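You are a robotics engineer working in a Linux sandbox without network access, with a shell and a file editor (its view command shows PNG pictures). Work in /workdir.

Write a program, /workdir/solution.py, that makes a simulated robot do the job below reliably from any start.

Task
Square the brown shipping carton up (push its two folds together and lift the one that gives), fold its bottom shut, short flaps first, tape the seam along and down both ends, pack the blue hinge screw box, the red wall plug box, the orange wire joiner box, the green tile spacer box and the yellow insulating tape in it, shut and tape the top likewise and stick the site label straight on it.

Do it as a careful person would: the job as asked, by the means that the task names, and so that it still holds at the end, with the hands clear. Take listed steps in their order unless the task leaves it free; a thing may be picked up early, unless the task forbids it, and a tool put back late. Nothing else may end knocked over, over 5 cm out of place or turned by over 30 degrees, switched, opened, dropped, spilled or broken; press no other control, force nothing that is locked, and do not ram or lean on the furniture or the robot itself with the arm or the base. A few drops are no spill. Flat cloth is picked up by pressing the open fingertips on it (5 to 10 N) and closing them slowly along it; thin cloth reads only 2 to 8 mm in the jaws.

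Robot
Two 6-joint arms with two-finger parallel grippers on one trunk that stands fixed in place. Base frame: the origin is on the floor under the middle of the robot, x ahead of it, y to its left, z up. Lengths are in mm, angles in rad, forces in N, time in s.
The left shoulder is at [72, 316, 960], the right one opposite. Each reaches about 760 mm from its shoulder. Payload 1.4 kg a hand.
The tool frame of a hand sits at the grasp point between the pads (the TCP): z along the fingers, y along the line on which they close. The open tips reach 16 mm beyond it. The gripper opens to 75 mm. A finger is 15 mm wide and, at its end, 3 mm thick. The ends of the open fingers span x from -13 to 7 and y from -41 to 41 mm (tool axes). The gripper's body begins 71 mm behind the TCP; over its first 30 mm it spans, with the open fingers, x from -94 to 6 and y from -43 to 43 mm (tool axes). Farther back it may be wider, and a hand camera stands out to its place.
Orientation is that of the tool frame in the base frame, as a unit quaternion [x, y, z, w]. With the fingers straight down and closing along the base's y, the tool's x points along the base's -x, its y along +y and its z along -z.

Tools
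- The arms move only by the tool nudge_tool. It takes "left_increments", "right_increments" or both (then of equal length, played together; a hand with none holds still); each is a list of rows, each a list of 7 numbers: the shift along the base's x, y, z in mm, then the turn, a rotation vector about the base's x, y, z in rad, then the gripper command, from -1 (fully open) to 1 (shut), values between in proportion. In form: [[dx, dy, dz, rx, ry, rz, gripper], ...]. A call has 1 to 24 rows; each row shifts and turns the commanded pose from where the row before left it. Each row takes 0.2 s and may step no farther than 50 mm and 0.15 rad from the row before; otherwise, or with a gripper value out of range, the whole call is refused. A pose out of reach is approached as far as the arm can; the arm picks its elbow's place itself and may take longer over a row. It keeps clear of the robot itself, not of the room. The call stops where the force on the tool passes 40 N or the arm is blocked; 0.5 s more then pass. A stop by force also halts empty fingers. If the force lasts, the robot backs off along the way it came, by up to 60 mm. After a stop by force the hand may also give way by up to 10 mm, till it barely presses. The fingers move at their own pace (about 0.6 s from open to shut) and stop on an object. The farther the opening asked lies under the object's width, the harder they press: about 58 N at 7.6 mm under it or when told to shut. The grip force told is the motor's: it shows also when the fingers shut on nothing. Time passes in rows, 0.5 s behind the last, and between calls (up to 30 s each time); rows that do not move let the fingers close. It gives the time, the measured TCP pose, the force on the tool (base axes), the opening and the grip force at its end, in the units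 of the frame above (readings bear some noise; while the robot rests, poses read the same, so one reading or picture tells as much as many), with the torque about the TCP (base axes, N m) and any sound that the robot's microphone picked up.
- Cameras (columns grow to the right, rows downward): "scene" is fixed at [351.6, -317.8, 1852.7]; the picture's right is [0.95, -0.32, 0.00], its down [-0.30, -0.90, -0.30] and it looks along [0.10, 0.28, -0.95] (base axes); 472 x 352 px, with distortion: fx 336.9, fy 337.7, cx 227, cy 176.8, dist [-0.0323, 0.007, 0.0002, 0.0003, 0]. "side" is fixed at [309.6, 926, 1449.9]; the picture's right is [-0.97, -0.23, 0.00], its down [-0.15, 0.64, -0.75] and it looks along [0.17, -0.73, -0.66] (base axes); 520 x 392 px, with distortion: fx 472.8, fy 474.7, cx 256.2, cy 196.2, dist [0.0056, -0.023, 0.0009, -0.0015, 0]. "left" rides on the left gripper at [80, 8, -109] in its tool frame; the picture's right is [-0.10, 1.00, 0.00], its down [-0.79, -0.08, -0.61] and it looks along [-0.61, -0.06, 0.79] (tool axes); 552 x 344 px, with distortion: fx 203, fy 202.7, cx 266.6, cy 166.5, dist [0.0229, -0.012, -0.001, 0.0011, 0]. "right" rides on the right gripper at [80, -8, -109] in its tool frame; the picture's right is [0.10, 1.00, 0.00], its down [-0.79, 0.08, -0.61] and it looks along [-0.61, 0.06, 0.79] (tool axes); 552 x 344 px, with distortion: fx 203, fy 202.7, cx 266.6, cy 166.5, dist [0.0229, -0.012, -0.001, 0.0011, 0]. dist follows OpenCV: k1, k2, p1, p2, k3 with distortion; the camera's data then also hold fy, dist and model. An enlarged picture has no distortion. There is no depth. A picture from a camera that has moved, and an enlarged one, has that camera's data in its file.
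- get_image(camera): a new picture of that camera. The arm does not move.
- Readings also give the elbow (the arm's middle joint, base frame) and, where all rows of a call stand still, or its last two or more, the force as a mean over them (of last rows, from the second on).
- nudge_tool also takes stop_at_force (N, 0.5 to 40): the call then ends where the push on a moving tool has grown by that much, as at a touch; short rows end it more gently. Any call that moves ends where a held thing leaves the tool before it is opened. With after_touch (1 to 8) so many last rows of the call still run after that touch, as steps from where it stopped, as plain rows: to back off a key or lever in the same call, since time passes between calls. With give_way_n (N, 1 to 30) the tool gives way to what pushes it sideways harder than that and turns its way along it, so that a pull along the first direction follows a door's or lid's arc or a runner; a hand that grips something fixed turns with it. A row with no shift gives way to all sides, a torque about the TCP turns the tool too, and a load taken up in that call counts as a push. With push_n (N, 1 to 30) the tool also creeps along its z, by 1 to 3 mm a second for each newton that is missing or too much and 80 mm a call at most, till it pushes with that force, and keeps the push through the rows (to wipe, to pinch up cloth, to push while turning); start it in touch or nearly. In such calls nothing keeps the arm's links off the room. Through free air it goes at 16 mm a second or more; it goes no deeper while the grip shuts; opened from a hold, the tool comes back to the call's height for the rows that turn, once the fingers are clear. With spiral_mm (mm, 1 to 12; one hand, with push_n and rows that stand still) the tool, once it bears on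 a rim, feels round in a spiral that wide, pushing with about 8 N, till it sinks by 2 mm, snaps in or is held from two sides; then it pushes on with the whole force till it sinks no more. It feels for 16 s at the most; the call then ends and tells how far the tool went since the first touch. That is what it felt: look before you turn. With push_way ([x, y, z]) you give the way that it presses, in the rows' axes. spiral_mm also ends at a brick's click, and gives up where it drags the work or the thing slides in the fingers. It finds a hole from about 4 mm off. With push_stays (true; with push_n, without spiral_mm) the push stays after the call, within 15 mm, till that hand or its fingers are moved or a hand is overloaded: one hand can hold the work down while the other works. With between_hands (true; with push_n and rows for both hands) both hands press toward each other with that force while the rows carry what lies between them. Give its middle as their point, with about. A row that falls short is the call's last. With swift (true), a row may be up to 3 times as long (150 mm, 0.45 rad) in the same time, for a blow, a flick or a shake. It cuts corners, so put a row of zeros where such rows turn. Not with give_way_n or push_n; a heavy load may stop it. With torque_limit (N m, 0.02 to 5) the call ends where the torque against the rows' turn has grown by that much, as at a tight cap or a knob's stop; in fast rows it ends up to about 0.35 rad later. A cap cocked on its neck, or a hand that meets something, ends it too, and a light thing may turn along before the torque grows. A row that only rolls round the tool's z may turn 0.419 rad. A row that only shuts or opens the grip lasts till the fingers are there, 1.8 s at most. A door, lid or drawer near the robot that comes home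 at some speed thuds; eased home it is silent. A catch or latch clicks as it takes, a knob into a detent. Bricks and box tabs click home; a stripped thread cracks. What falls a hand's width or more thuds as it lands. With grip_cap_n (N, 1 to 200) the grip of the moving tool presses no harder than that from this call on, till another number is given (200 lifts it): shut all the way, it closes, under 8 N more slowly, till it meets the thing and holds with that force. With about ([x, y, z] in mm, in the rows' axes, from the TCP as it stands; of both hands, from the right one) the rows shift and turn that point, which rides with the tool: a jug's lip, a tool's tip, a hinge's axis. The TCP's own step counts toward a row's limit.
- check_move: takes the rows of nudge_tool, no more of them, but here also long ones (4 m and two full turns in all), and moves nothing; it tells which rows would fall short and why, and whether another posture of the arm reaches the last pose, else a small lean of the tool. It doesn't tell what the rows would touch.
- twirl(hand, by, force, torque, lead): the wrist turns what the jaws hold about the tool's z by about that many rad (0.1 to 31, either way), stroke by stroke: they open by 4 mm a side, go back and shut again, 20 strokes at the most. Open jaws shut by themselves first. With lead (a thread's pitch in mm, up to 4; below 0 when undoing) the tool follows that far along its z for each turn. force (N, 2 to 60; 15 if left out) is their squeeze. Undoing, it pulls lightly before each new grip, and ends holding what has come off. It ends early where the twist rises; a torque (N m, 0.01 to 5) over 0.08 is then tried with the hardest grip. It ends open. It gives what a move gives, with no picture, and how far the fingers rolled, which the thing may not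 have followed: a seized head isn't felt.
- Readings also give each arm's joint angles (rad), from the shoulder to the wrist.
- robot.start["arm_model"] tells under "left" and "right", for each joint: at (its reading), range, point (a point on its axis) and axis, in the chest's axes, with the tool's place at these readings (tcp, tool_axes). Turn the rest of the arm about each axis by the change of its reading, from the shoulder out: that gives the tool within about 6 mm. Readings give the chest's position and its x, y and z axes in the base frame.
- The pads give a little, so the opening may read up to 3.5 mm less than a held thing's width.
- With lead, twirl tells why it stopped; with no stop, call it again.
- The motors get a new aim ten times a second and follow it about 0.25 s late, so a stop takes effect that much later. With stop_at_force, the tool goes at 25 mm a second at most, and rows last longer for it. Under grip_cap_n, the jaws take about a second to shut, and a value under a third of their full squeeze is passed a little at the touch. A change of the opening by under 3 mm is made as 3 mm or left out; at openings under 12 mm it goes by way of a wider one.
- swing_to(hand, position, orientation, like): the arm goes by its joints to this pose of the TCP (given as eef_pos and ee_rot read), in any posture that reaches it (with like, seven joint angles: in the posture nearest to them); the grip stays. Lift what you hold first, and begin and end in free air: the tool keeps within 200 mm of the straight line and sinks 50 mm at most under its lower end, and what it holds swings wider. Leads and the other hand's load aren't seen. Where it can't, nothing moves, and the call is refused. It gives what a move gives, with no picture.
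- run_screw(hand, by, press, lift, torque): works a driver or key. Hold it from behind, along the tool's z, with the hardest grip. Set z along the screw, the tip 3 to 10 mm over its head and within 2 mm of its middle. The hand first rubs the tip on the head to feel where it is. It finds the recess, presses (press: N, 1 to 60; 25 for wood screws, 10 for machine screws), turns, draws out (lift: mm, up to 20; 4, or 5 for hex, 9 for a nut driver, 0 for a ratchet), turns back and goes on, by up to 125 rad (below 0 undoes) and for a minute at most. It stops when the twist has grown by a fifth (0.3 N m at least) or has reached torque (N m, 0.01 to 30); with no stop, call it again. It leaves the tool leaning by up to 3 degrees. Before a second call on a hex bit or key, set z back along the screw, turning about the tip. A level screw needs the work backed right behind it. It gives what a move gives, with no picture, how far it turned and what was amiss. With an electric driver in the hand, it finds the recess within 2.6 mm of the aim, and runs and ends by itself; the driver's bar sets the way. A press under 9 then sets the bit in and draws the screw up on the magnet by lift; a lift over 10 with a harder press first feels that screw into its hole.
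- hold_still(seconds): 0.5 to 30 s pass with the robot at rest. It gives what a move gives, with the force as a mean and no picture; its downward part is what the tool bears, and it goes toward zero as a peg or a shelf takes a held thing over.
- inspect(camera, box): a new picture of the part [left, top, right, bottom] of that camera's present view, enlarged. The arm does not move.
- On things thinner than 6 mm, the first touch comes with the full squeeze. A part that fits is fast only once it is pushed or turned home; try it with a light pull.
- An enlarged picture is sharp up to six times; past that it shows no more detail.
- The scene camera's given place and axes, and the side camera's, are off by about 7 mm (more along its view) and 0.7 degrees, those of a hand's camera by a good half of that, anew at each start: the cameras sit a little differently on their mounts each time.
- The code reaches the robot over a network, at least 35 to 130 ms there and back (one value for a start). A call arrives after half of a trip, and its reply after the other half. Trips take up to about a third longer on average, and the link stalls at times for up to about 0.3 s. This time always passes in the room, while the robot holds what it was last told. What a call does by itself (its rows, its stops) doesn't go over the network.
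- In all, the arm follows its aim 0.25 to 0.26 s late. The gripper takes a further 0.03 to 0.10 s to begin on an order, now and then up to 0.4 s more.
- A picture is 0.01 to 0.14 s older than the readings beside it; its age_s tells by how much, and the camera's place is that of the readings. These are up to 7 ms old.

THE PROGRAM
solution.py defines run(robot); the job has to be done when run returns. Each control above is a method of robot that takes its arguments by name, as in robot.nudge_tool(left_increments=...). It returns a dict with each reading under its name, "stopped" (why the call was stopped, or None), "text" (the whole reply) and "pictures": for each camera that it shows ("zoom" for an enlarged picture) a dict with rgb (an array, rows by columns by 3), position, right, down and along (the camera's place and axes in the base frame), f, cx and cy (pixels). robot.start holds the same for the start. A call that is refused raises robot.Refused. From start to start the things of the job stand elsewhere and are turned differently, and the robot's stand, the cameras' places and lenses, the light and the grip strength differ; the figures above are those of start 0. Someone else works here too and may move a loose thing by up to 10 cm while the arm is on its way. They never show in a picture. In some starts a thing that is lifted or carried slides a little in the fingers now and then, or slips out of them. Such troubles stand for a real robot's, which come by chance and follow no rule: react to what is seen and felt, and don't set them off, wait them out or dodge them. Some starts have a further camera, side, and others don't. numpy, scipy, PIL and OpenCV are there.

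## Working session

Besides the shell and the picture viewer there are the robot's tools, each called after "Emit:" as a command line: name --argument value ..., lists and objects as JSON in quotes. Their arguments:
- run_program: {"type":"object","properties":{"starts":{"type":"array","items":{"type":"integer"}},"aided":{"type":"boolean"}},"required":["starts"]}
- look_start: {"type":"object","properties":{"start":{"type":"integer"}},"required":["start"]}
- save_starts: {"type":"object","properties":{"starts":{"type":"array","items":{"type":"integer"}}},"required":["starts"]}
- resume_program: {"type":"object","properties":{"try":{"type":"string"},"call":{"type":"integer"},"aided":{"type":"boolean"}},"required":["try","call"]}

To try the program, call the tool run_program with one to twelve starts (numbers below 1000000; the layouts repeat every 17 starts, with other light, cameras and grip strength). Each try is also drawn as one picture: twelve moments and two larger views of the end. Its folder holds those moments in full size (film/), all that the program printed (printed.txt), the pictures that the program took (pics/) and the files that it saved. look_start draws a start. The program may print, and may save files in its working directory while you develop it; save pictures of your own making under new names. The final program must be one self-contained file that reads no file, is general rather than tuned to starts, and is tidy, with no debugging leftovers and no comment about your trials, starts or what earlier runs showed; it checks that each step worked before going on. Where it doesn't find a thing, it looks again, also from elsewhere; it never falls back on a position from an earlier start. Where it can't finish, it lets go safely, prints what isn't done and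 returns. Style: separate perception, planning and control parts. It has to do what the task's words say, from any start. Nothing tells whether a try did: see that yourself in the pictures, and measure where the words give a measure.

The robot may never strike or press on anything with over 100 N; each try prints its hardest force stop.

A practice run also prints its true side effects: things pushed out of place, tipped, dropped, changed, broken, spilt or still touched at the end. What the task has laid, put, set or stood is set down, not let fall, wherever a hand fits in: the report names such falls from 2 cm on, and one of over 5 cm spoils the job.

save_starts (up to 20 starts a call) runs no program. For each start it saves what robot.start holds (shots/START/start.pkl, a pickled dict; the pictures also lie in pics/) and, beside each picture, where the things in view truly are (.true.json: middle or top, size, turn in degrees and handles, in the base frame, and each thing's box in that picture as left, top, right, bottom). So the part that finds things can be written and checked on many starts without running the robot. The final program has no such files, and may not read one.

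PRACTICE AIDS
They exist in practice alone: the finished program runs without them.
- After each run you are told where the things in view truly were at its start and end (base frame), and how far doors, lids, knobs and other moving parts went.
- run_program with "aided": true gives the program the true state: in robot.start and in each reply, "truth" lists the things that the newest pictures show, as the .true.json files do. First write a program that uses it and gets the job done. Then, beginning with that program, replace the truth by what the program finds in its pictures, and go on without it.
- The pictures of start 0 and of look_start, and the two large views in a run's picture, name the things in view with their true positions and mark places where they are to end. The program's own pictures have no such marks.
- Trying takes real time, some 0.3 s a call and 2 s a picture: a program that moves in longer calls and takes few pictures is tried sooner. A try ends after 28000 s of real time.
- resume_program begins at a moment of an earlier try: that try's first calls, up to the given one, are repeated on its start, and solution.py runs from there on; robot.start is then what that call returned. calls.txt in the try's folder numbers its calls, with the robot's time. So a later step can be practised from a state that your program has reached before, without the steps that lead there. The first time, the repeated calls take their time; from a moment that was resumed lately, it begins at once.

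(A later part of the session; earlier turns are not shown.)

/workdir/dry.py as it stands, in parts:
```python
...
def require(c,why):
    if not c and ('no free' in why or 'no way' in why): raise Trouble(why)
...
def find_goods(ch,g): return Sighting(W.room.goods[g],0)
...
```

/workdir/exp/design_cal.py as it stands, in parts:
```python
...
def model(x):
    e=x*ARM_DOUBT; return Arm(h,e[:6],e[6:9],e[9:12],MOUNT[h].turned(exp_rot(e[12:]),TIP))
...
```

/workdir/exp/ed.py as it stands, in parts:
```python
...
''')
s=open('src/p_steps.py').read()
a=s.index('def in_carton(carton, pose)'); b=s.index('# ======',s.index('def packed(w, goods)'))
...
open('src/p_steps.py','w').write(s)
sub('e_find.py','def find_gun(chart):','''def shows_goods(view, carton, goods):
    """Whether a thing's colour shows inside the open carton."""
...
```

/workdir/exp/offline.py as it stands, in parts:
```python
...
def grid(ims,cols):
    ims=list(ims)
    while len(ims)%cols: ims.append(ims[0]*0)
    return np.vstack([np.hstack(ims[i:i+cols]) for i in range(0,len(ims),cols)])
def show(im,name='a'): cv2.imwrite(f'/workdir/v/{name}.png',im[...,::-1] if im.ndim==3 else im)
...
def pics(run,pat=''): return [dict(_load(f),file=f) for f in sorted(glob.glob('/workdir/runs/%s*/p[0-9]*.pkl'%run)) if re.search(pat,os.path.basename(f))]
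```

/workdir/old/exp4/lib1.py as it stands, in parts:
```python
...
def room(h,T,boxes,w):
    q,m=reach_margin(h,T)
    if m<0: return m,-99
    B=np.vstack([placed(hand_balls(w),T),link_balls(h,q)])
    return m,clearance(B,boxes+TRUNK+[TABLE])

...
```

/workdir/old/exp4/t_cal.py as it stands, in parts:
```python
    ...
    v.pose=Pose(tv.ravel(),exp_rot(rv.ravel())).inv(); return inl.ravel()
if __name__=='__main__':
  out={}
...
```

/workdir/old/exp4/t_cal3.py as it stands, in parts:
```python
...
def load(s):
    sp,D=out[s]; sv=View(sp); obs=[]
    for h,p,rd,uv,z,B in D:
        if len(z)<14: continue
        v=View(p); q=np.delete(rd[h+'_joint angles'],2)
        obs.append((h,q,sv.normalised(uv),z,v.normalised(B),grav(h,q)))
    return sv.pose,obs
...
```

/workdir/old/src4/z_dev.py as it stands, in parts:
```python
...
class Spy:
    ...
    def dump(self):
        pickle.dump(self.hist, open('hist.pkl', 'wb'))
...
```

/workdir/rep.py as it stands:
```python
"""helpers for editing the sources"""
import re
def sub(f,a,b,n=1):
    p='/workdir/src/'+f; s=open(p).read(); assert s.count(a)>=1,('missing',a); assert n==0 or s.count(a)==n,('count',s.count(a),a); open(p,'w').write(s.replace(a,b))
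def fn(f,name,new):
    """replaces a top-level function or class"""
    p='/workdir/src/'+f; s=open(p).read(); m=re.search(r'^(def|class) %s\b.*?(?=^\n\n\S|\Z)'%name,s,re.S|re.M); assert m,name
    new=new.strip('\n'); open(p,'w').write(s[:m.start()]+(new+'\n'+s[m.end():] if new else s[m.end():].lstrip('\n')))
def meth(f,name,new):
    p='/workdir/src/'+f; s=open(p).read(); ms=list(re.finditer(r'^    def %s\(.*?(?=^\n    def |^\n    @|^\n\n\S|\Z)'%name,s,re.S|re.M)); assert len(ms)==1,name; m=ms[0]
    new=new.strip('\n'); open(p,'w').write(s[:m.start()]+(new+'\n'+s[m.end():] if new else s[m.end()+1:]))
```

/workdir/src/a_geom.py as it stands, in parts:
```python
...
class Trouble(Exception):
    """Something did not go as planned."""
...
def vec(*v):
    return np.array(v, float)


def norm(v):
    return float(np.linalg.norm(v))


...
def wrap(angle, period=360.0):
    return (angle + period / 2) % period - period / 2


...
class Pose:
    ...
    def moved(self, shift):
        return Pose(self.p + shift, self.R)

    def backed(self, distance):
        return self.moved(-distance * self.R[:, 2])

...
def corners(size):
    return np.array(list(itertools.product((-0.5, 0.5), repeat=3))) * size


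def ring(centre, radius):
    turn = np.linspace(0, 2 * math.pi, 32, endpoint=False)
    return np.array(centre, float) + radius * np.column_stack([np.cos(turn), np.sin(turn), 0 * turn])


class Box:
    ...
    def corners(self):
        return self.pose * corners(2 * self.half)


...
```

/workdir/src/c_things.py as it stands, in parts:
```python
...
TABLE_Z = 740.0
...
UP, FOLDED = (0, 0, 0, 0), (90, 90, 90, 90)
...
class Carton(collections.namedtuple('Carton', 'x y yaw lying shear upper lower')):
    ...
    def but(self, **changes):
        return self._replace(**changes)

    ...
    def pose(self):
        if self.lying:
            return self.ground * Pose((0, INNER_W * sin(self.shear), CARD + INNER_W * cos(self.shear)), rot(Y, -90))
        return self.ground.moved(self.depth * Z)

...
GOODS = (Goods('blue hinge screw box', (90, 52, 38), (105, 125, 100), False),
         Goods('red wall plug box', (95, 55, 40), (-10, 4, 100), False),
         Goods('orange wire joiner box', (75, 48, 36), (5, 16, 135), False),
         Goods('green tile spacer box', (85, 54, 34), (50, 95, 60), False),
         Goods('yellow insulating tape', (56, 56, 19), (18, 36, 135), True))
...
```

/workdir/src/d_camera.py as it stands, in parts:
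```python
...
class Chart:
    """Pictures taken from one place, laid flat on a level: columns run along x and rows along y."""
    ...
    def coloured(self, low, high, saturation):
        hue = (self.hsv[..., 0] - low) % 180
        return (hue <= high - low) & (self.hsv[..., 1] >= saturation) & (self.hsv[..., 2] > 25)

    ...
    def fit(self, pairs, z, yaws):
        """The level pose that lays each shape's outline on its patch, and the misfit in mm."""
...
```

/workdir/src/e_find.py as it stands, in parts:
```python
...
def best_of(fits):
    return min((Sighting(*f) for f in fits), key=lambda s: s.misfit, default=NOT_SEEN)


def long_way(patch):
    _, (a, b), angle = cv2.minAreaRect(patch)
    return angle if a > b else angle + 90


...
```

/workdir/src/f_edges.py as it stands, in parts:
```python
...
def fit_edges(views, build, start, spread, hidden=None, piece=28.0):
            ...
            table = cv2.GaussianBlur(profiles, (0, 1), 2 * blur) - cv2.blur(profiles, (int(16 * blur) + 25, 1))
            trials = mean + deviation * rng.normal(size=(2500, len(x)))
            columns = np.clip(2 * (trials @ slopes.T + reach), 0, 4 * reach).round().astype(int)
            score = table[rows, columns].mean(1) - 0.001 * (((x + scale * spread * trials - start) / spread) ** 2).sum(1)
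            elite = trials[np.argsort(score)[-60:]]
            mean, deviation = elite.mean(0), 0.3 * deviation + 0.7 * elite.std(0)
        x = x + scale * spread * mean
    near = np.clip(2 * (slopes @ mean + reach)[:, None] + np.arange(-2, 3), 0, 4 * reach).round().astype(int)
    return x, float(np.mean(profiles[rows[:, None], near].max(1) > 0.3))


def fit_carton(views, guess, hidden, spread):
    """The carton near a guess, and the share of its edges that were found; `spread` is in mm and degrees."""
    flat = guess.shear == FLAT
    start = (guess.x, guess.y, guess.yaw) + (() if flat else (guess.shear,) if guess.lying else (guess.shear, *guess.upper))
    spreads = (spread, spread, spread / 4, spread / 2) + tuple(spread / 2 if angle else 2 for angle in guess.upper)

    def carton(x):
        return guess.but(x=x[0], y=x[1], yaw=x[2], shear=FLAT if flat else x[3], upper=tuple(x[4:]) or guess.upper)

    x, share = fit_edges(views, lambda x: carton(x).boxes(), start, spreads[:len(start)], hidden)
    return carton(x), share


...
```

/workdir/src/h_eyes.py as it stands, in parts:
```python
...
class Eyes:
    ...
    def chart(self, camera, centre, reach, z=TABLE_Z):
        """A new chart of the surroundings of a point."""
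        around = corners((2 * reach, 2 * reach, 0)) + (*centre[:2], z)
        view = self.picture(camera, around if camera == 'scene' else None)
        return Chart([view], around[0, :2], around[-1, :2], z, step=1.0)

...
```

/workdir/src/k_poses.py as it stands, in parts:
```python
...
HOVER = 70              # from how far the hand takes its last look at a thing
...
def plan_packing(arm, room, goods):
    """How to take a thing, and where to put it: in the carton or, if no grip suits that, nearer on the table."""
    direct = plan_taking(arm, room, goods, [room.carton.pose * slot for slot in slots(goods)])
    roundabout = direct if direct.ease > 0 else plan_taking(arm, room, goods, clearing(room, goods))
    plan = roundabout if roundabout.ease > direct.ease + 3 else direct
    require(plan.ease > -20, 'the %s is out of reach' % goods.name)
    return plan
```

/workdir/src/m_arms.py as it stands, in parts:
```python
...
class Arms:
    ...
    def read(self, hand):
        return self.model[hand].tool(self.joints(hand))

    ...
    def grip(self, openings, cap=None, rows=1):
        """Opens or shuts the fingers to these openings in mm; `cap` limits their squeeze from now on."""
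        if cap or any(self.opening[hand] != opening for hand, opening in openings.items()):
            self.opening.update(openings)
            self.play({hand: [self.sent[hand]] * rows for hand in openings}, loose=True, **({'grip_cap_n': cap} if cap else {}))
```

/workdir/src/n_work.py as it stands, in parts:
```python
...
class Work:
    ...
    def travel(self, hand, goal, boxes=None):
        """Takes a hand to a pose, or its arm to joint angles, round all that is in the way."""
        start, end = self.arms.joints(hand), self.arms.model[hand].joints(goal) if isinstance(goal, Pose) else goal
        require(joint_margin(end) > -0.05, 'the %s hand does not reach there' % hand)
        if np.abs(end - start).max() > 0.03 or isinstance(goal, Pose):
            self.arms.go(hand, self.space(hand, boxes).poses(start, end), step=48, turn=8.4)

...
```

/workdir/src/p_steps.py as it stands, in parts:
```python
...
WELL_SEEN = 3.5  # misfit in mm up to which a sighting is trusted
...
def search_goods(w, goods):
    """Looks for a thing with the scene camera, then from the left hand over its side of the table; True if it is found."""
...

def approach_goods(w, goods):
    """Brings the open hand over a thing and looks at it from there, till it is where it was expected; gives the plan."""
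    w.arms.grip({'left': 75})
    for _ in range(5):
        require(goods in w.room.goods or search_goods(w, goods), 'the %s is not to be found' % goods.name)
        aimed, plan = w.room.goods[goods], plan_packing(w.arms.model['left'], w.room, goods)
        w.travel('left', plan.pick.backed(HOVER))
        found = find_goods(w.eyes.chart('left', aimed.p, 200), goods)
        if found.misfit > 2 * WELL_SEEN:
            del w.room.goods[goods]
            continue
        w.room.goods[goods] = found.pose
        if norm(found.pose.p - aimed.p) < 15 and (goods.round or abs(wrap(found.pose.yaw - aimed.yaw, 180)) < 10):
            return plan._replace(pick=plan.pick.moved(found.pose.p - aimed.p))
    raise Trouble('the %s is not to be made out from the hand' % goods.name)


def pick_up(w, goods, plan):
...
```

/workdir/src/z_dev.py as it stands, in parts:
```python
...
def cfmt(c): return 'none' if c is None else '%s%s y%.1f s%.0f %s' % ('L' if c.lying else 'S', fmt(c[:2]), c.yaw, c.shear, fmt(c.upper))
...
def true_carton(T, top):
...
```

View /workdir/v/a.png

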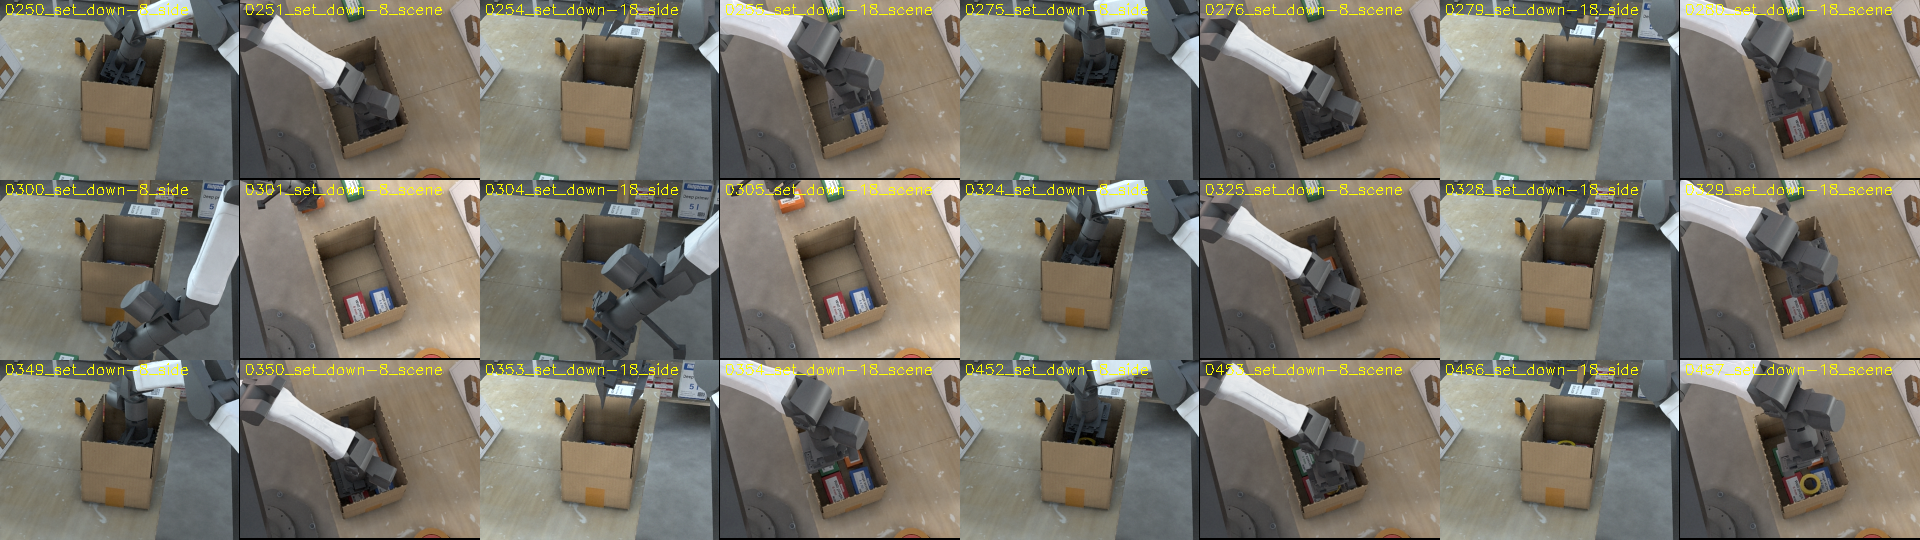

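```bash
cd /workdir; ./lg 66 232 245 . | cut -c1-200; ./lg 66 356 438 . | cut -c1-100 | head -24; cat pv.py; ls runs/066_start0/p0*.pkl | sed 's/.*\///' | paste -sd' '
```

```text
##### 066_start0
##### 066_start0
exec(open('/workdir/exp/offline.py').read())
P=pics(sys.argv[1],sys.argv[2]); print([os.path.basename(p['file']) for p in P])
show(grid([cv2.resize(bright(p['view'].rgb),(520,350)) for p in P],int(sys.argv[3])))
p0235_approach_goods_left.pkl p0257_carton_scene.pkl p0258_packed_scene.pkl p0261_approach_goods_left.pkl p0282_carton_scene.pkl p0283_packed_scene.pkl p0286_approach_goods_left.pkl p0307_carton_scene.pkl p0310_approach_goods_left.pkl p0331_carton_scene.pkl p0332_packed_scene.pkl p0335_approach_goods_left.pkl p0356_carton_scene.pkl p0357_packed_scene.pkl p0360_approach_goods_left.pkl p0363_survey_scene.pkl p0364_survey_scene.pkl p0365_survey_scene.pkl p0366_survey_scene.pkl p0367_survey_scene.pkl p0368_survey_scene.pkl p0369_survey_scene.pkl p0371_approach_goods_left.pkl p0373_survey_scene.pkl p0374_survey_scene.pkl p0375_survey_scene.pkl p0376_survey_scene.pkl p0377_survey_scene.pkl p0378_survey_scene.pkl p0379_survey_scene.pkl p0381_approach_goods_left.pkl p0383_survey_scene.pkl p0384_survey_scene.pkl p0385_survey_scene.pkl p0386_survey_scene.pkl p0387_survey_scene.pkl p0388_survey_scene.pkl p0389_survey_scene.pkl p0391_approach_goods_left.pkl p0393_survey_scene.pkl p0394_survey_scene.pkl p0395_survey_scene.pkl p0396_survey_scene.pkl p0397_survey_scene.pkl p0398_survey_scene.pkl p0399_survey_scene.pkl p0401_approach_goods_left.pkl p0406_carton_scene.pkl p0407_packed_scene.pkl p0410_survey_scene.pkl p0411_survey_scene.pkl p0412_survey_scene.pkl p0413_survey_scene.pkl p0414_survey_scene.pkl p0415_survey_scene.pkl p0416_survey_scene.pkl p0418_approach_goods_left.pkl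 p0420_survey_scene.pkl p0421_survey_scene.pkl p0422_survey_scene.pkl p0423_survey_scene.pkl p0424_survey_scene.pkl p0425_survey_scene.pkl p0426_survey_scene.pkl p0428_approach_goods_left.pkl p0430_survey_scene.pkl p0431_survey_scene.pkl p0432_survey_scene.pkl p0433_survey_scene.pkl p0434_survey_scene.pkl p0435_survey_scene.pkl p0436_survey_scene.pkl p0438_approach_goods_left.pkl p0460_carton_scene.pkl p0461_packed_scene.pkl
```

```bash
cd /workdir; cat > exp/x.py <<'E'
exec(open('/workdir/exp/offline.py').read())
P=pics('066','approach'); ims=[]
for p,g in zip(P,[0,1,2,2,3]+[4]*8):
    g=GOODS[g]; t=p['truth'][g.name]; c=np.array(t['centre'])
    ch=Chart([p['view']],c[:2]-200,c[:2]+200,TABLE_Z,1.0); f=find_goods(ch,g)
    print(p['file'][-30:],g.name[:6],f.pose and (f.pose.p-c, round(wrap(f.pose.yaw-t['yaw'],180))),round(f.misfit,1))
    m=ch.coloured(*g.colour); im=ch.rgb.copy(); im[m]=im[m]//2+(0,120,120)
    ims.append(np.hstack([cv2.resize(p['view'].rgb,(400,250)),cv2.resize(im[100:300,100:300].astype(np.uint8),(250,250))]))
show(grid([ims[i] for i in (0,1,2,4,5,12)],3))
E
python3 exp/x.py
```

```text
/p0235_approach_goods_left.pkl blue h (array([0.2, 0.2, 0. ]), 0) 2.1
/p0261_approach_goods_left.pkl red wa (array([-1. , -3.5,  0. ]), 0) 1.5
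/p0286_approach_goods_left.pkl orange (array([3.2, 3.1, 0. ]), 0) 3.6
/p0310_approach_goods_left.pkl orange (array([ 0.2, -0.6,  0. ]), 0) 0.7
/p0335_approach_goods_left.pkl green  (array([0.2, 0.2, 0. ]), -1) 0.7
/p0360_approach_goods_left.pkl yellow (array([-0.2, -1.5,  0.5]), 14) 11.6
/p0371_approach_goods_left.pkl yellow (array([-2.1,  1.5,  0.5]), 26) 10.5
/p0381_approach_goods_left.pkl yellow (array([-2.3,  0.7,  0.5]), -8) 9.3
/p0391_approach_goods_left.pkl yellow (array([-2.8,  1.8,  0.5]), -8) 10.5
/p0401_approach_goods_left.pkl yellow (array([-3. ,  0.3,  0.5]), -53) 8.8
/p0418_approach_goods_left.pkl yellow (array([-1.9,  1.6,  0.5]), -19) 8.6
/p0428_approach_goods_left.pkl yellow (array([-1.8,  1.8,  0.5]), -53) 9.7
/p0438_approach_goods_left.pkl yellow (array([-1.6,  1.5,  0.5]), -31) 6.0
```

View /workdir/v/a.png

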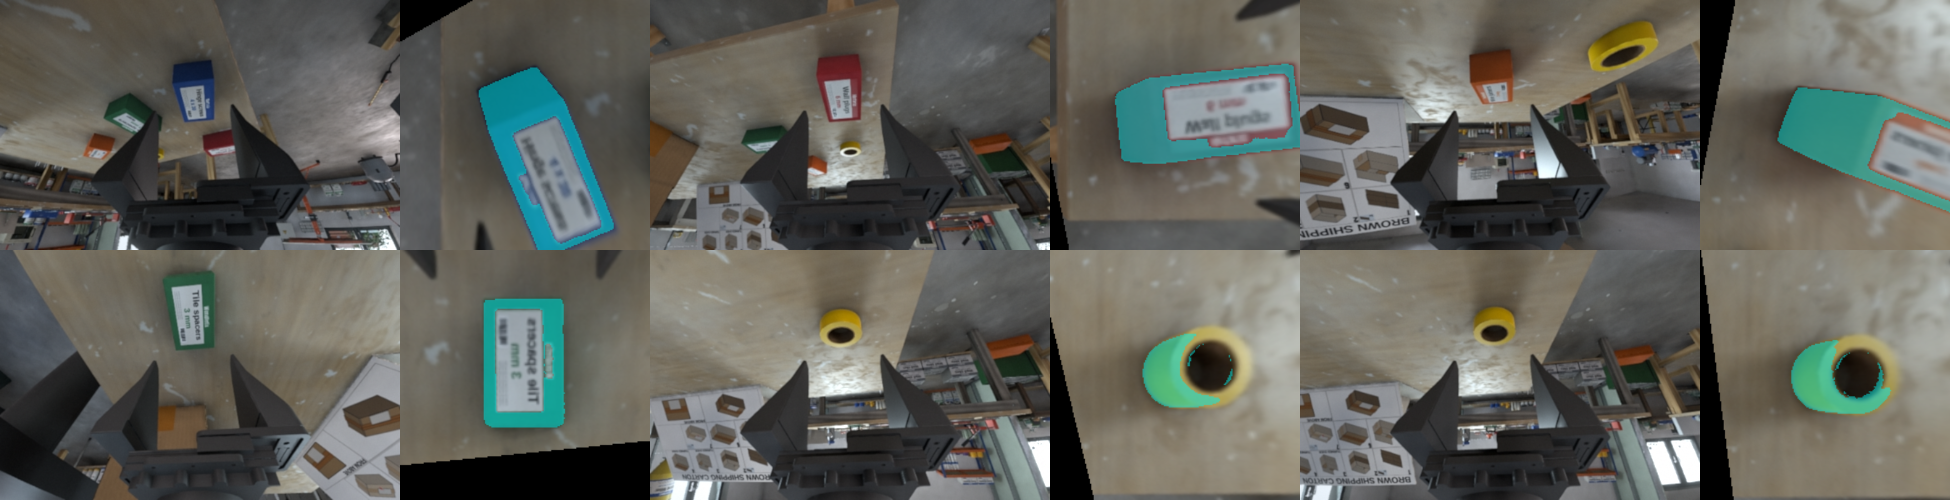

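```bash
cd /workdir; python3 - <<'E'
from rep import *
fn('e_find.py','find_goods','''
def find_goods(chart, goods):
    """Tries the full colour and a paler one, for faces that glare."""
    (length, width, height), (low, high, saturation) = goods.size, goods.colour
    shape = np.vstack([ring((0, 0, s * height / 2), length / 2) for s in (-1, 1)]) if goods.round else corners(goods.size)
    patches = [p for share in (1, 0.75) for p in chart.patches(chart.coloured(low, high, share * saturation), 0.3 * length * width)[:5]]
    return best_of(chart.fit([(shape, p)], TABLE_Z + height / 2, long_way(p) + (vec(0) if goods.round else vec(0, -35, 35, 90)))
                   for p in patches if cv2.contourArea(p) < 4.5 * length * width)
''')
fn('p_steps.py','approach_goods','''
def approach_goods(w, goods):
    """Brings the open hand over a thing and looks at it from there, till it is where it was expected; gives the plan."""
    w.arms.grip({'left': 75})
    for _ in range(4):
        require(goods in w.room.goods or search_goods(w, goods), 'the %s is not to be found' % goods.name)
        aimed, plan = w.room.goods[goods], plan_packing(w.arms.model['left'], w.room, goods)
        w.travel('left', plan.pick.backed(HOVER))
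        pose, misfit = find_goods(w.eyes.chart('left', aimed.p, 220), goods)
        if pose and norm(pose.p - aimed.p) < 10 and (goods.round or abs(wrap(pose.yaw - aimed.yaw, 180)) < 10):
            return plan._replace(pick=plan.pick.moved((pose.p - aimed.p) * (misfit < WELL_SEEN)))
        if misfit < 2 * WELL_SEEN:
            w.room.goods[goods] = pose
        else:
            del w.room.goods[goods]
    raise Trouble('the %s is not to be made out from the hand' % goods.name)
''')
E
python3 exp/x.py; python3 pv.py 066 packed 6; sed -n '/#233/,/#243/p' runs/066_start0/log.txt | cut -c1-220; cat lg
```

```text
/p0235_approach_goods_left.pkl blue h (array([0.9, 1.5, 0. ]), 1) 1.3
/p0261_approach_goods_left.pkl red wa (array([-0. , -3.7,  0. ]), 0) 1.0
/p0286_approach_goods_left.pkl orange (array([2.7, 4. , 0. ]), -1) 1.5
/p0310_approach_goods_left.pkl orange (array([ 0.4, -0.5,  0. ]), -1) 0.7
/p0335_approach_goods_left.pkl green  (array([0.2, 0.1, 0. ]), -1) 0.5
/p0360_approach_goods_left.pkl yellow (array([-0.8, -1.2,  0.5]), -89) 2.6
/p0371_approach_goods_left.pkl yellow (array([-3.1,  0.8,  0.5]), -45) 2.8
/p0381_approach_goods_left.pkl yellow (array([-2.8,  0.2,  0.5]), 76) 2.2
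/p0391_approach_goods_left.pkl yellow (array([-3.6,  2.2,  0.5]), 57) 2.3
/p0401_approach_goods_left.pkl yellow (array([-3.4,  0.7,  0.5]), 9) 2.0
/p0418_approach_goods_left.pkl yellow (array([-1.9,  2.4,  0.5]), 82) 2.3
/p0428_approach_goods_left.pkl yellow (array([-1.8,  2.1,  0.5]), -81) 2.4
/p0438_approach_goods_left.pkl yellow (array([-1.4,  2.3,  0.5]), -64) 1.6
['p0258_packed_scene.pkl', 'p0283_packed_scene.pkl', 'p0332_packed_scene.pkl', 'p0357_packed_scene.pkl', 'p0407_packed_scene.pkl', 'p0461_packed_scene.pkl']
#233 approach_goods:2 L(289 509 1067) e(2 -1 4) F(0 -0 0) w75.0 | S(444 -12) y0.0 s2 (1 1 -0 0)
#234 approach_goods:6 L(382 271 828) e(-0 -0 3) F(1 1 0) w75.0
#236 pick_up:2 L(387 283 796) e(1 -2 4) F(-1 1 0) w75.0
#237 pick_up:3 L(392 295 758) e(1 -2 4) F(-0 -1 0) w75.0
#240 pick_up:5 L(391 296 757) e(0 -1 2) F(-1 -0 0) w51.7
#241 pick_up:10 L(378 279 809) e(-6 -1 -4) F(-0 0 -3) w51.5
#242 set_down:6 L(479 -27 965) e(-6 22 -2) F(-1 2 -2) w51.5
#243 set_down:6 L(481 -46 961) e(-3 3 -6) F(-4 3 -6) w51.5
#!/usr/bin/env python3
"""lg [run|-] [first step] [last step] [regex]: the log of a run"""
import sys,glob,re,os
a=sys.argv[1:]+[None]*4
runs=sorted(glob.glob('/workdir/runs/*'),key=lambda s:(int(os.path.basename(s).split('_')[0]),s))
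if a[0] in(None,'-'): a[0]=os.path.basename(runs[-1]).split('_')[0]
n,_,st=a[0].partition('_')
for r in runs:
    b=os.path.basename(r)
    if int(b.split('_')[0])!=int(n) or (st and b.split('start')[1]!=st): continue
    print('#####',b); step=-1; lo=int(a[1] or -1); hi=int(a[2] or (a[1] if a[1] else 99))
    for l in open(r+'/log.txt'):
        m=re.match(r'== (\d+)',l)
        if m: step=int(m.group(1))
        if lo<=step<=hi and re.search(a[3] or '',l): print(l.rstrip().replace('-0 ','0 ').replace('-0)','0)'))
```

View /workdir/v/a.png

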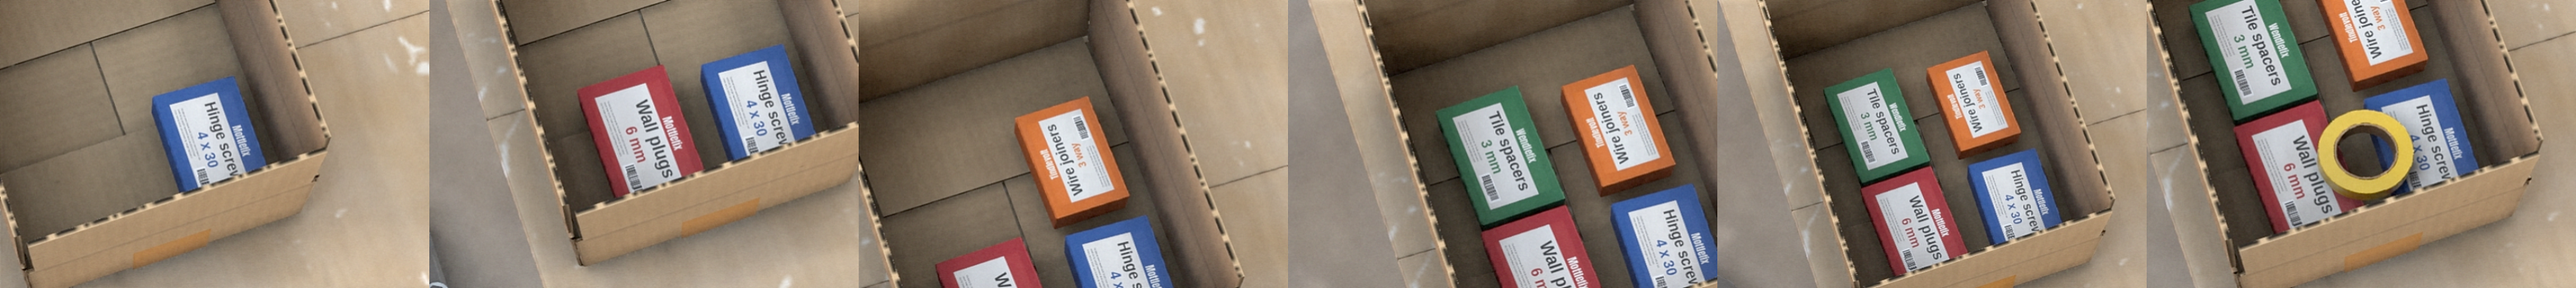

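```bash
cd /workdir; cat > exp/t_cart.py <<'E'
exec(open('/workdir/exp/offline.py').read())
import time
def data(runs):
    D=[]
    for r in runs:
        for p in pics(r,'_carton_scene'):
            c=p['room'].carton; g=p['guesses'] or [c]
            top=g[0].lower==FOLDED
            t=true_carton(p['truth'],top); tilt=p['truth']['carton']['tilt']
            if t and tilt in (0,90,180): D.append((p,g+[c],t))
    return D
def good(c,t): return norm(np.subtract(c[:2],t[:2]))<8 and abs(c.yaw-t.yaw)<2.5 and abs(c.shear-t.shear)<4.5 and (c.lying or np.abs(np.subtract(c.upper,t.upper)).max()<12) and c.lying==t.lying
if __name__=='__main__':
  for p,g,t in data(['060','061','062','063','064','065']):
    t0=time.time(); v=[p['view']]; t=t.but(upper=UP) if t.lying else t
    c,s=fit_carton(v,t,p['balls'],24); dt=time.time()-t0
    wrong=[fit_carton(v,t.but(x=t.x+dx,y=t.y+dy),p['balls'],24) for dx,dy in((70,0),(-70,0),(0,70),(0,-70),(35,35),(-35,-35))]
    print(p['file'][14:-17],cfmt(t),'ok' if good(c,t) else cfmt(c),'%.2f'%s,'%.1fs'%dt,' '.join('+' if good(a,t) else '%.2f'%b for a,b in wrong))
E
python3 exp/t_cart.py
```

```text
060_start0/p0051 L(496 88) y0.0 s-88 (0 0 0 0) ok 1.00 0.4s 0.81 0.69 0.86 + + +
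060_start0/p0071 L(502 98) y1.0 s-19 (0 0 0 0) L(505 112) y1.3 s-23 (0 0 0 0) 1.00 0.2s 0.79 0.63 1.00 + 1.00 +
060_start0/p0082 L(506 105) y3.0 s-9 (0 0 0 0) ok 1.00 0.3s + 0.63 1.00 0.95 1.00 +
060_start0/p0092 L(523 106) y-1.0 s-17 (0 0 0 0) L(525 117) y-0.7 s-21 (0 0 0 0) 1.00 0.2s 0.76 0.68 1.00 0.99 1.00 +
060_start0/p0103 S(458 -10) y1.0 s-28 (1 1 1 -0) ok 1.00 0.4s 0.92 + 0.91 0.85 0.92 +
060_start0/p0109 S(458 -10) y1.0 s-28 (1 1 1 -0) ok 1.00 0.5s 0.86 + 0.88 0.84 0.91 +
060_start0/p0115 S(458 -10) y1.0 s-28 (1 1 1 -0) ok 1.00 0.5s + + 0.89 0.84 0.93 +
060_start0/p0121 S(458 -10) y1.0 s-28 (1 1 1 -0) ok 1.00 0.4s + + 0.90 0.85 0.90 +
060_start3/p0050 L(476 -11) y6.0 s-88 (0 0 0 0) ok 1.00 0.3s + 0.68 0.74 + + +
060_start3/p0069 L(479 -2) y7.0 s-18 (0 0 0 0) ok 1.00 0.3s 0.68 0.70 1.00 1.00 1.00 +
060_start3/p0081 L(480 2) y8.0 s-8 (0 0 0 0) ok 0.99 0.4s 0.62 0.68 0.95 0.93 + +
060_start3/p0092 S(426 -17) y4.0 s-15 (0 -0 -1 0) ok 1.00 0.5s 0.84 0.74 0.88 + 0.87 +
060_start3/p0103 S(436 -15) y1.0 s-2 (0 -0 -0 1) ok 1.00 0.4s 0.86 0.68 0.88 + 0.85 +
060_start3/p0112 S(420 -67) y48.0 s-38 (-2 1 2 1) S(422 -58) y47.5 s-33 (-3 3 3 -0) 1.00 0.4s 0.64 0.73 0.76 1.00 0.82 1.00
060_start3/p0117 S(418 -59) y48.0 s-33 (-2 1 1 1) ok 1.00 0.4s 0.66 0.67 0.65 + 0.74 +
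060_start3/p0123 S(418 -59) y48.0 s-33 (-2 1 1 1) ok 1.00 0.4s 0.55 0.66 0.61 + 0.74 +
060_start6/p0051 L(489 12) y1.0 s-88 (0 0 0 0) ok 1.00 0.3s + 0.70 0.88 0.91 + +
060_start6/p0071 L(493 13) y0.0 s-88 (0 0 0 0) ok 1.00 0.3s 0.81 0.72 0.82 0.87 + +
060_start6/p0091 L(497 20) y1.0 s-18 (0 0 0 0) ok 1.00 0.3s 0.70 0.75 + + + +
060_start6/p0102 L(500 24) y2.0 s-9 (0 0 0 0) ok 1.00 0.3s 0.73 0.73 1.00 0.99 + +
060_start6/p0112 S(425 -19) y3.0 s-16 (-0 -0 -1 0) ok 1.00 0.4s 0.84 0.83 0.98 0.96 + +
060_start6/p0123 S(433 -18) y0.0 s-1 (-0 -0 -0 0) ok 0.97 0.5s + 0.83 0.78 + + +
060_start6/p0132 S(427 51) y-1.0 s-2 (-0 -0 60 1) ok 1.00 0.4s + 0.74 0.91 0.67 + +
060_start6/p0139 S(437 -17) y0.0 s-3 (-0 -0 60 1) ok 0.98 0.4s + 0.73 0.86 0.78 + +
060_start6/p0147 S(435 -68) y2.0 s-2 (-0 -0 57 60) ok 0.99 0.4s 0.69 0.75 + 0.83 + +
060_start6/p0154 S(437 -22) y-1.0 s-3 (-0 -0 57 60) ok 1.00 0.3s + 0.78 0.86 0.72 + +
060_start6/p0176 S(435 -16) y-1.0 s-2 (42 53 89 89) ok 1.00 0.3s 0.62 0.72 0.80 0.65 + +
060_start8/p0063 L(477 10) y0.0 s-19 (0 0 0 0) ok 1.00 0.4s 0.72 0.77 0.92 0.99 + +
060_start8/p0074 L(479 14) y1.0 s-9 (0 0 0 0) ok 0.99 0.3s + 0.80 0.88 1.00 + +
060_start8/p0084 S(429 -17) y4.0 s-18 (-0 -1 -0 0) ok 0.99 0.4s 0.78 0.86 + + + +
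060_start8/p0095 S(436 -14) y0.0 s-1 (-0 -1 -0 0) ok 1.00 0.5s 0.80 + + + 0.82 +
060_start8/p0104 S(433 51) y1.0 s-2 (-0 -1 60 1) ok 1.00 0.4s 0.74 0.82 0.83 + 0.84 +
060_start8/p0111 S(437 -13) y0.0 s-3 (-0 -1 60 1) ok 1.00 0.4s 0.88 0.82 + 0.84 0.87 0.91
060_start8/p0119 S(435 -73) y0.0 s-3 (-0 -1 58 59) ok 0.99 0.3s 0.80 0.78 0.70 0.88 0.96 0.88
060_start8/p0126 S(440 -17) y0.0 s-3 (-0 -1 58 59) ok 1.00 0.4s 0.79 0.68 0.83 0.70 0.93 0.87
060_start8/p0147 S(440 -14) y-1.0 s-2 (44 53 89 89) ok 1.00 0.3s 0.68 0.86 0.68 0.70 + 0.85
061_start3/p0131 S(433 -77) y49.0 s-42 (-1 1 1 1) S(434 -65) y49.2 s-35 (-3 3 3 0) 1.00 0.4s 0.64 0.61 0.75 1.00 0.76 1.00
062_start0/p0063 L(524 110) y1.0 s-2 (0 0 0 0) ok 1.00 0.3s + 0.71 1.00 0.98 1.00 +
062_start0/p0075 S(441 -12) y0.0 s-5 (0 1 1 0) ok 1.00 0.4s + + + + 0.94 0.96
062_start0/p0086 S(439 -15) y0.0 s-1 (0 1 0 0) ok 1.00 0.5s + + 0.88 + 0.93 0.93
062_start0/p0095 S(440 -8) y0.0 s-2 (-0 1 63 0) ok 1.00 0.4s + + 0.92 0.86 0.92 +
062_start0/p0103 S(440 -14) y0.0 s-2 (-0 0 63 61) ok 1.00 0.4s + + 0.87 0.85 + +
062_start0/p0124 S(439 -15) y-1.0 s-2 (48 53 89 89) ok 1.00 0.3s 0.70 0.65 0.70 0.81 + +
062_start12/p0051 L(486 23) y3.0 s-88 (0 0 0 0) ok 0.99 0.3s 0.85 0.71 0.77 + + +
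062_start12/p0071 L(490 29) y4.0 s-88 (0 0 0 0) ok 0.98 0.3s 0.70 0.70 0.80 0.79 + +
062_start12/p0090 L(493 37) y4.0 s-88 (0 0 0 0) ok 0.99 0.4s 0.72 0.72 0.72 0.80 + +
062_start12/p0111 L(497 49) y7.0 s-2 (0 0 0 0) ok 1.00 0.3s 0.68 0.77 0.91 0.99 0.96 1.00
062_start12/p0122 S(421 -11) y-1.0 s-6 (-0 -2 0 0) ok 1.00 0.5s + 0.81 + 0.78 + +
062_start12/p0133 S(434 -13) y0.0 s-0 (-0 -2 -0 1) ok 1.00 0.5s + + + + + +
062_start12/p0142 S(437 -6) y0.0 s-2 (-0 -2 62 1) ok 0.99 0.4s + + 0.52 0.60 + +
062_start12/p0150 S(439 -12) y0.0 s-2 (-0 -2 62 62) ok 1.00 0.4s + 0.75 0.74 0.74 + +
062_start12/p0171 S(440 -11) y-1.0 s-1 (48 53 88 88) ok 0.98 0.4s + 0.76 0.71 0.49 + +
062_start2/p0051 L(461 29) y-2.0 s-88 (0 0 0 0) ok 0.99 0.2s 0.80 0.82 0.75 0.78 + +
062_start2/p0060 L(469 27) y-4.0 s-88 (0 0 0 0) ok 0.98 0.3s 0.83 0.80 0.77 0.84 + +
062_start2/p0071 L(537 64) y-23.0 s-88 (0 0 0 0) ok 0.98 0.3s 0.86 0.73 0.75 0.71 + +
062_start2/p0100 L(552 78) y-22.0 s-2 (0 0 0 0) ok 0.98 0.2s 0.82 0.79 0.99 0.90 0.99 0.93
062_start2/p0112 S(448 -5) y2.0 s-5 (0 1 -1 0) ok 1.00 0.4s + + 0.77 0.71 + +
062_start2/p0123 S(445 -14) y0.0 s-1 (0 1 -1 1) ok 1.00 0.4s + + 0.98 0.66 + +
062_start2/p0132 S(445 51) y-1.0 s-2 (-1 1 62 1) ok 1.00 0.4s + + 0.85 0.79 + +
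062_start2/p0139 S(438 -11) y0.0 s-3 (-1 1 62 1) ok 1.00 0.4s + + 0.72 0.74 + +
062_start2/p0147 S(437 -45) y0.0 s-2 (-1 -0 61 59) ok 1.00 0.4s + + 0.73 0.87 + 0.91
062_start2/p0154 S(441 -15) y1.0 s-1 (-1 -0 61 59) ok 1.00 0.3s + + 0.89 0.73 + +
062_start2/p0175 S(437 -27) y1.0 s-1 (48 53 88 88) ok 0.99 0.3s 0.80 0.53 0.58 0.68 + 0.68
062_start3/p0051 L(477 -10) y2.0 s-88 (0 0 0 0) ok 1.00 0.3s + 0.65 0.77 + + +
062_start3/p0071 L(483 0) y2.0 s-2 (0 0 0 0) ok 1.00 0.3s 0.71 0.74 0.96 0.92 + +
062_start3/p0082 S(423 -5) y0.0 s-5 (-0 -2 0 0) ok 1.00 0.5s 0.87 0.67 0.86 + 0.87 +
062_start3/p0093 S(436 -8) y1.0 s-0 (-0 -2 0 -0) ok 1.00 0.6s 0.84 0.70 0.81 + 0.90 +
062_start3/p0102 S(436 -2) y0.0 s-2 (-0 -2 62 -0) ok 1.00 0.4s 0.85 0.64 0.74 0.72 0.87 +
062_start3/p0110 S(437 -6) y0.0 s-2 (-0 -2 62 61) ok 1.00 0.4s + 0.66 0.70 0.67 + +
062_start3/p0131 S(438 -5) y0.0 s-2 (48 53 89 89) ok 1.00 0.3s + 0.68 0.67 0.83 + +
063_start0/p0137 S(439 -15) y-1.0 s-2 (48 53 89 89) ok 1.00 0.3s 0.60 0.70 0.60 0.78 + +
063_start0/p0168 S(441 -14) y0.0 s-2 (52 53 89 89) ok 1.00 0.4s 0.67 0.56 + 0.86 0.75 +
063_start0/p0214 S(505 139) y22.0 s-0 (51 48 88 87) ok 1.00 0.3s 0.64 + 0.74 + + +
063_start0/p0231 L(474 -16) y0.0 s0 (0 0 0 0) ok 1.00 0.2s + 0.66 1.00 0.97 1.00 +
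064_start0/p0140 S(439 -15) y-1.0 s-2 (48 53 89 89) ok 1.00 0.3s 0.62 0.71 0.71 0.79 + +
064_start0/p0154 S(441 -13) y-1.0 s-2 (90 90 90 90) S(442 -13) y-0.9 s-2 (87 88 88 74) 0.89 0.3s 0.58 0.60 0.64 0.56 0.87 0.86
064_start0/p0161 S(441 -13) y-1.0 s-2 (90 90 90 90) S(442 -13) y-0.8 s-2 (87 88 78 71) 0.87 0.3s 0.58 0.59 0.63 + 0.87 0.86
064_start0/p0178 S(447 -16) y-1.0 s-2 (90 90 90 90) S(448 -16) y-0.7 s-2 (80 79 81 75) 0.81 0.4s 0.50 0.67 0.67 0.63 0.80 0.80
065_start0/p0200 S(447 -16) y-1.0 s-2 (90 90 90 90) S(447 -16) y-1.0 s-2 (81 78 77 76) 0.79 0.4s 0.54 0.63 0.64 0.75 0.81 0.68
065_start0/p0217 L(472 -21) y1.0 s2 (0 0 0 0) ok 0.99 0.3s 0.97 0.61 1.00 0.93 1.00 +
065_start0/p0233 S(444 -12) y0.0 s2 (1 1 -0 0) ok 1.00 0.3s + + 0.88 + 0.87 +
```

```bash
cd /workdir; python3 - <<'E'
from rep import *
sub('f_edges.py','''    return x, float(np.mean(profiles[rows[:, None], near].max(1) > 0.3))''','''    global DBG; DBG = profiles[rows[:, None], np.clip(2 * (slopes @ mean + reach)[:, None] + np.arange(-16, 17), 0, 4 * reach).round().astype(int)]
    return x, float(np.mean(profiles[rows[:, None], near].max(1) > 0.3))''')
sub('f_edges.py','''(guess.shear,) if guess.lying else (guess.shear, *guess.upper))''','''(guess.shear,) if guess.lying or guess.upper == FOLDED else (guess.shear, *guess.upper))''')
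E
cat > exp/x.py <<'E'
__name__='x'; exec(open('/workdir/exp/t_cart.py').read())
R=[]
for k,(p,g,t) in enumerate(data(['060','061','062','063','064','065','066'])):
    if k%2!=int(sys.argv[1]): continue
    v=[p['view']]; t=t.but(upper=UP) if t.lying else t.but(upper=FOLDED) if min(t.upper)>85 else t
    F=[]
    for dx,dy in((0,0),(70,0),(-70,0),(0,70),(0,-70),(35,35),(-35,-35),(0,25),(0,-25)):
        c,s=fit_carton(v,t.but(x=t.x+dx,y=t.y+dy),p['balls'],24); F.append((good(c,t),tuple(c),DBG.copy()))
    R.append((p['file'][14:-17],tuple(t),F))
pickle.dump(R,open('/tmp/fits%s.pkl'%sys.argv[1],'wb'))
E
export OMP_NUM_THREADS=1; python3 exp/x.py 0 & python3 exp/x.py 1; wait; cat > exp/y.py <<'E'
import pickle,numpy as np
R=sorted(pickle.load(open('/tmp/fits0.pkl','rb'))+pickle.load(open('/tmp/fits1.pkl','rb')),key=lambda r:r[0])
def pk(D): return D[:,14:19].max(1)
M=dict(m1=lambda D:pk(D).mean(),
 s4=lambda D:(pk(D)>0.45).mean(), s6=lambda D:(pk(D)>0.6).mean(),
 m2=lambda D:(pk(D)-np.median(D,1)).mean(),
 rel=lambda D:(pk(D)>0.5*(1+np.median(D))).mean(),
 rel3=lambda D:(pk(D)>np.median(D)+0.3*(1-np.median(D))).mean(),
 soft=lambda D:np.clip((pk(D)-np.median(D))/(1-np.median(D))*2,0,1).mean(),
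 loc=lambda D:np.clip((pk(D)-np.percentile(D,40,axis=1))/0.3,0,1).mean())
for name,f in M.items():
    out=[]
    for kind in ('flat','lying','stand','shut'):
        right=[];wrong=[];inv=0;n=0
        for _,t,F in R:
            k='flat' if t[4]==-88 else 'lying' if t[3] else 'shut' if min(t[5])>85 else 'stand'
            if k!=kind: continue
            a=[f(D) for ok,c,D in F if ok]; b=[f(D) for ok,c,D in F if not ok]
            right+=a; wrong+=b; n+=1; inv+=bool(a and b and max(b)>max(a))
        out.append('%s R%.2f/%.2f W%.2f/%.2f inv%d/%d'%(kind,np.percentile(right,3),np.median(right),np.median(wrong),np.percentile(wrong,97),inv,n))
    print(name,' | '.join(out))
E
python3 exp/y.py
```

```text
m1 flat R0.72/0.74 W0.53/0.57 inv0/11 | lying R0.74/0.76 W0.69/0.79 inv6/15 | stand R0.75/0.80 W0.59/0.78 inv0/58 | shut R0.64/0.70 W0.50/0.60 inv0/4
s4 flat R0.85/0.96 W0.57/0.71 inv0/11 | lying R0.91/0.98 W0.84/1.00 inv1/15 | stand R0.92/0.99 W0.63/0.99 inv0/58 | shut R0.77/0.85 W0.49/0.70 inv0/4
s6 flat R0.62/0.73 W0.36/0.48 inv0/11 | lying R0.71/0.78 W0.65/0.92 inv3/15 | stand R0.80/0.93 W0.50/0.86 inv0/58 | shut R0.70/0.80 W0.42/0.63 inv0/4
m2 flat R0.25/0.30 W0.19/0.21 inv0/11 | lying R0.29/0.35 W0.31/0.39 inv6/15 | stand R0.26/0.35 W0.22/0.40 inv0/58 | shut R0.29/0.35 W0.21/0.34 inv2/4
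rel flat R0.57/0.61 W0.31/0.39 inv0/11 | lying R0.59/0.67 W0.57/0.74 inv6/15 | stand R0.64/0.76 W0.45/0.71 inv0/58 | shut R0.62/0.72 W0.41/0.62 inv0/4
rel3 flat R0.62/0.72 W0.51/0.59 inv0/11 | lying R0.75/0.83 W0.73/0.94 inv4/15 | stand R0.81/0.92 W0.56/0.94 inv0/58 | shut R0.74/0.82 W0.48/0.69 inv0/4
soft flat R0.71/0.77 W0.55/0.60 inv0/11 | lying R0.80/0.86 W0.76/0.93 inv4/15 | stand R0.83/0.92 W0.60/0.92 inv0/58 | shut R0.74/0.82 W0.54/0.71 inv0/4
loc flat R0.85/0.93 W0.67/0.74 inv0/11 | lying R0.86/0.95 W0.85/0.99 inv4/15 | stand R0.87/0.94 W0.68/0.99 inv0/58 | shut R0.81/0.87 W0.62/0.76 inv0/4
```

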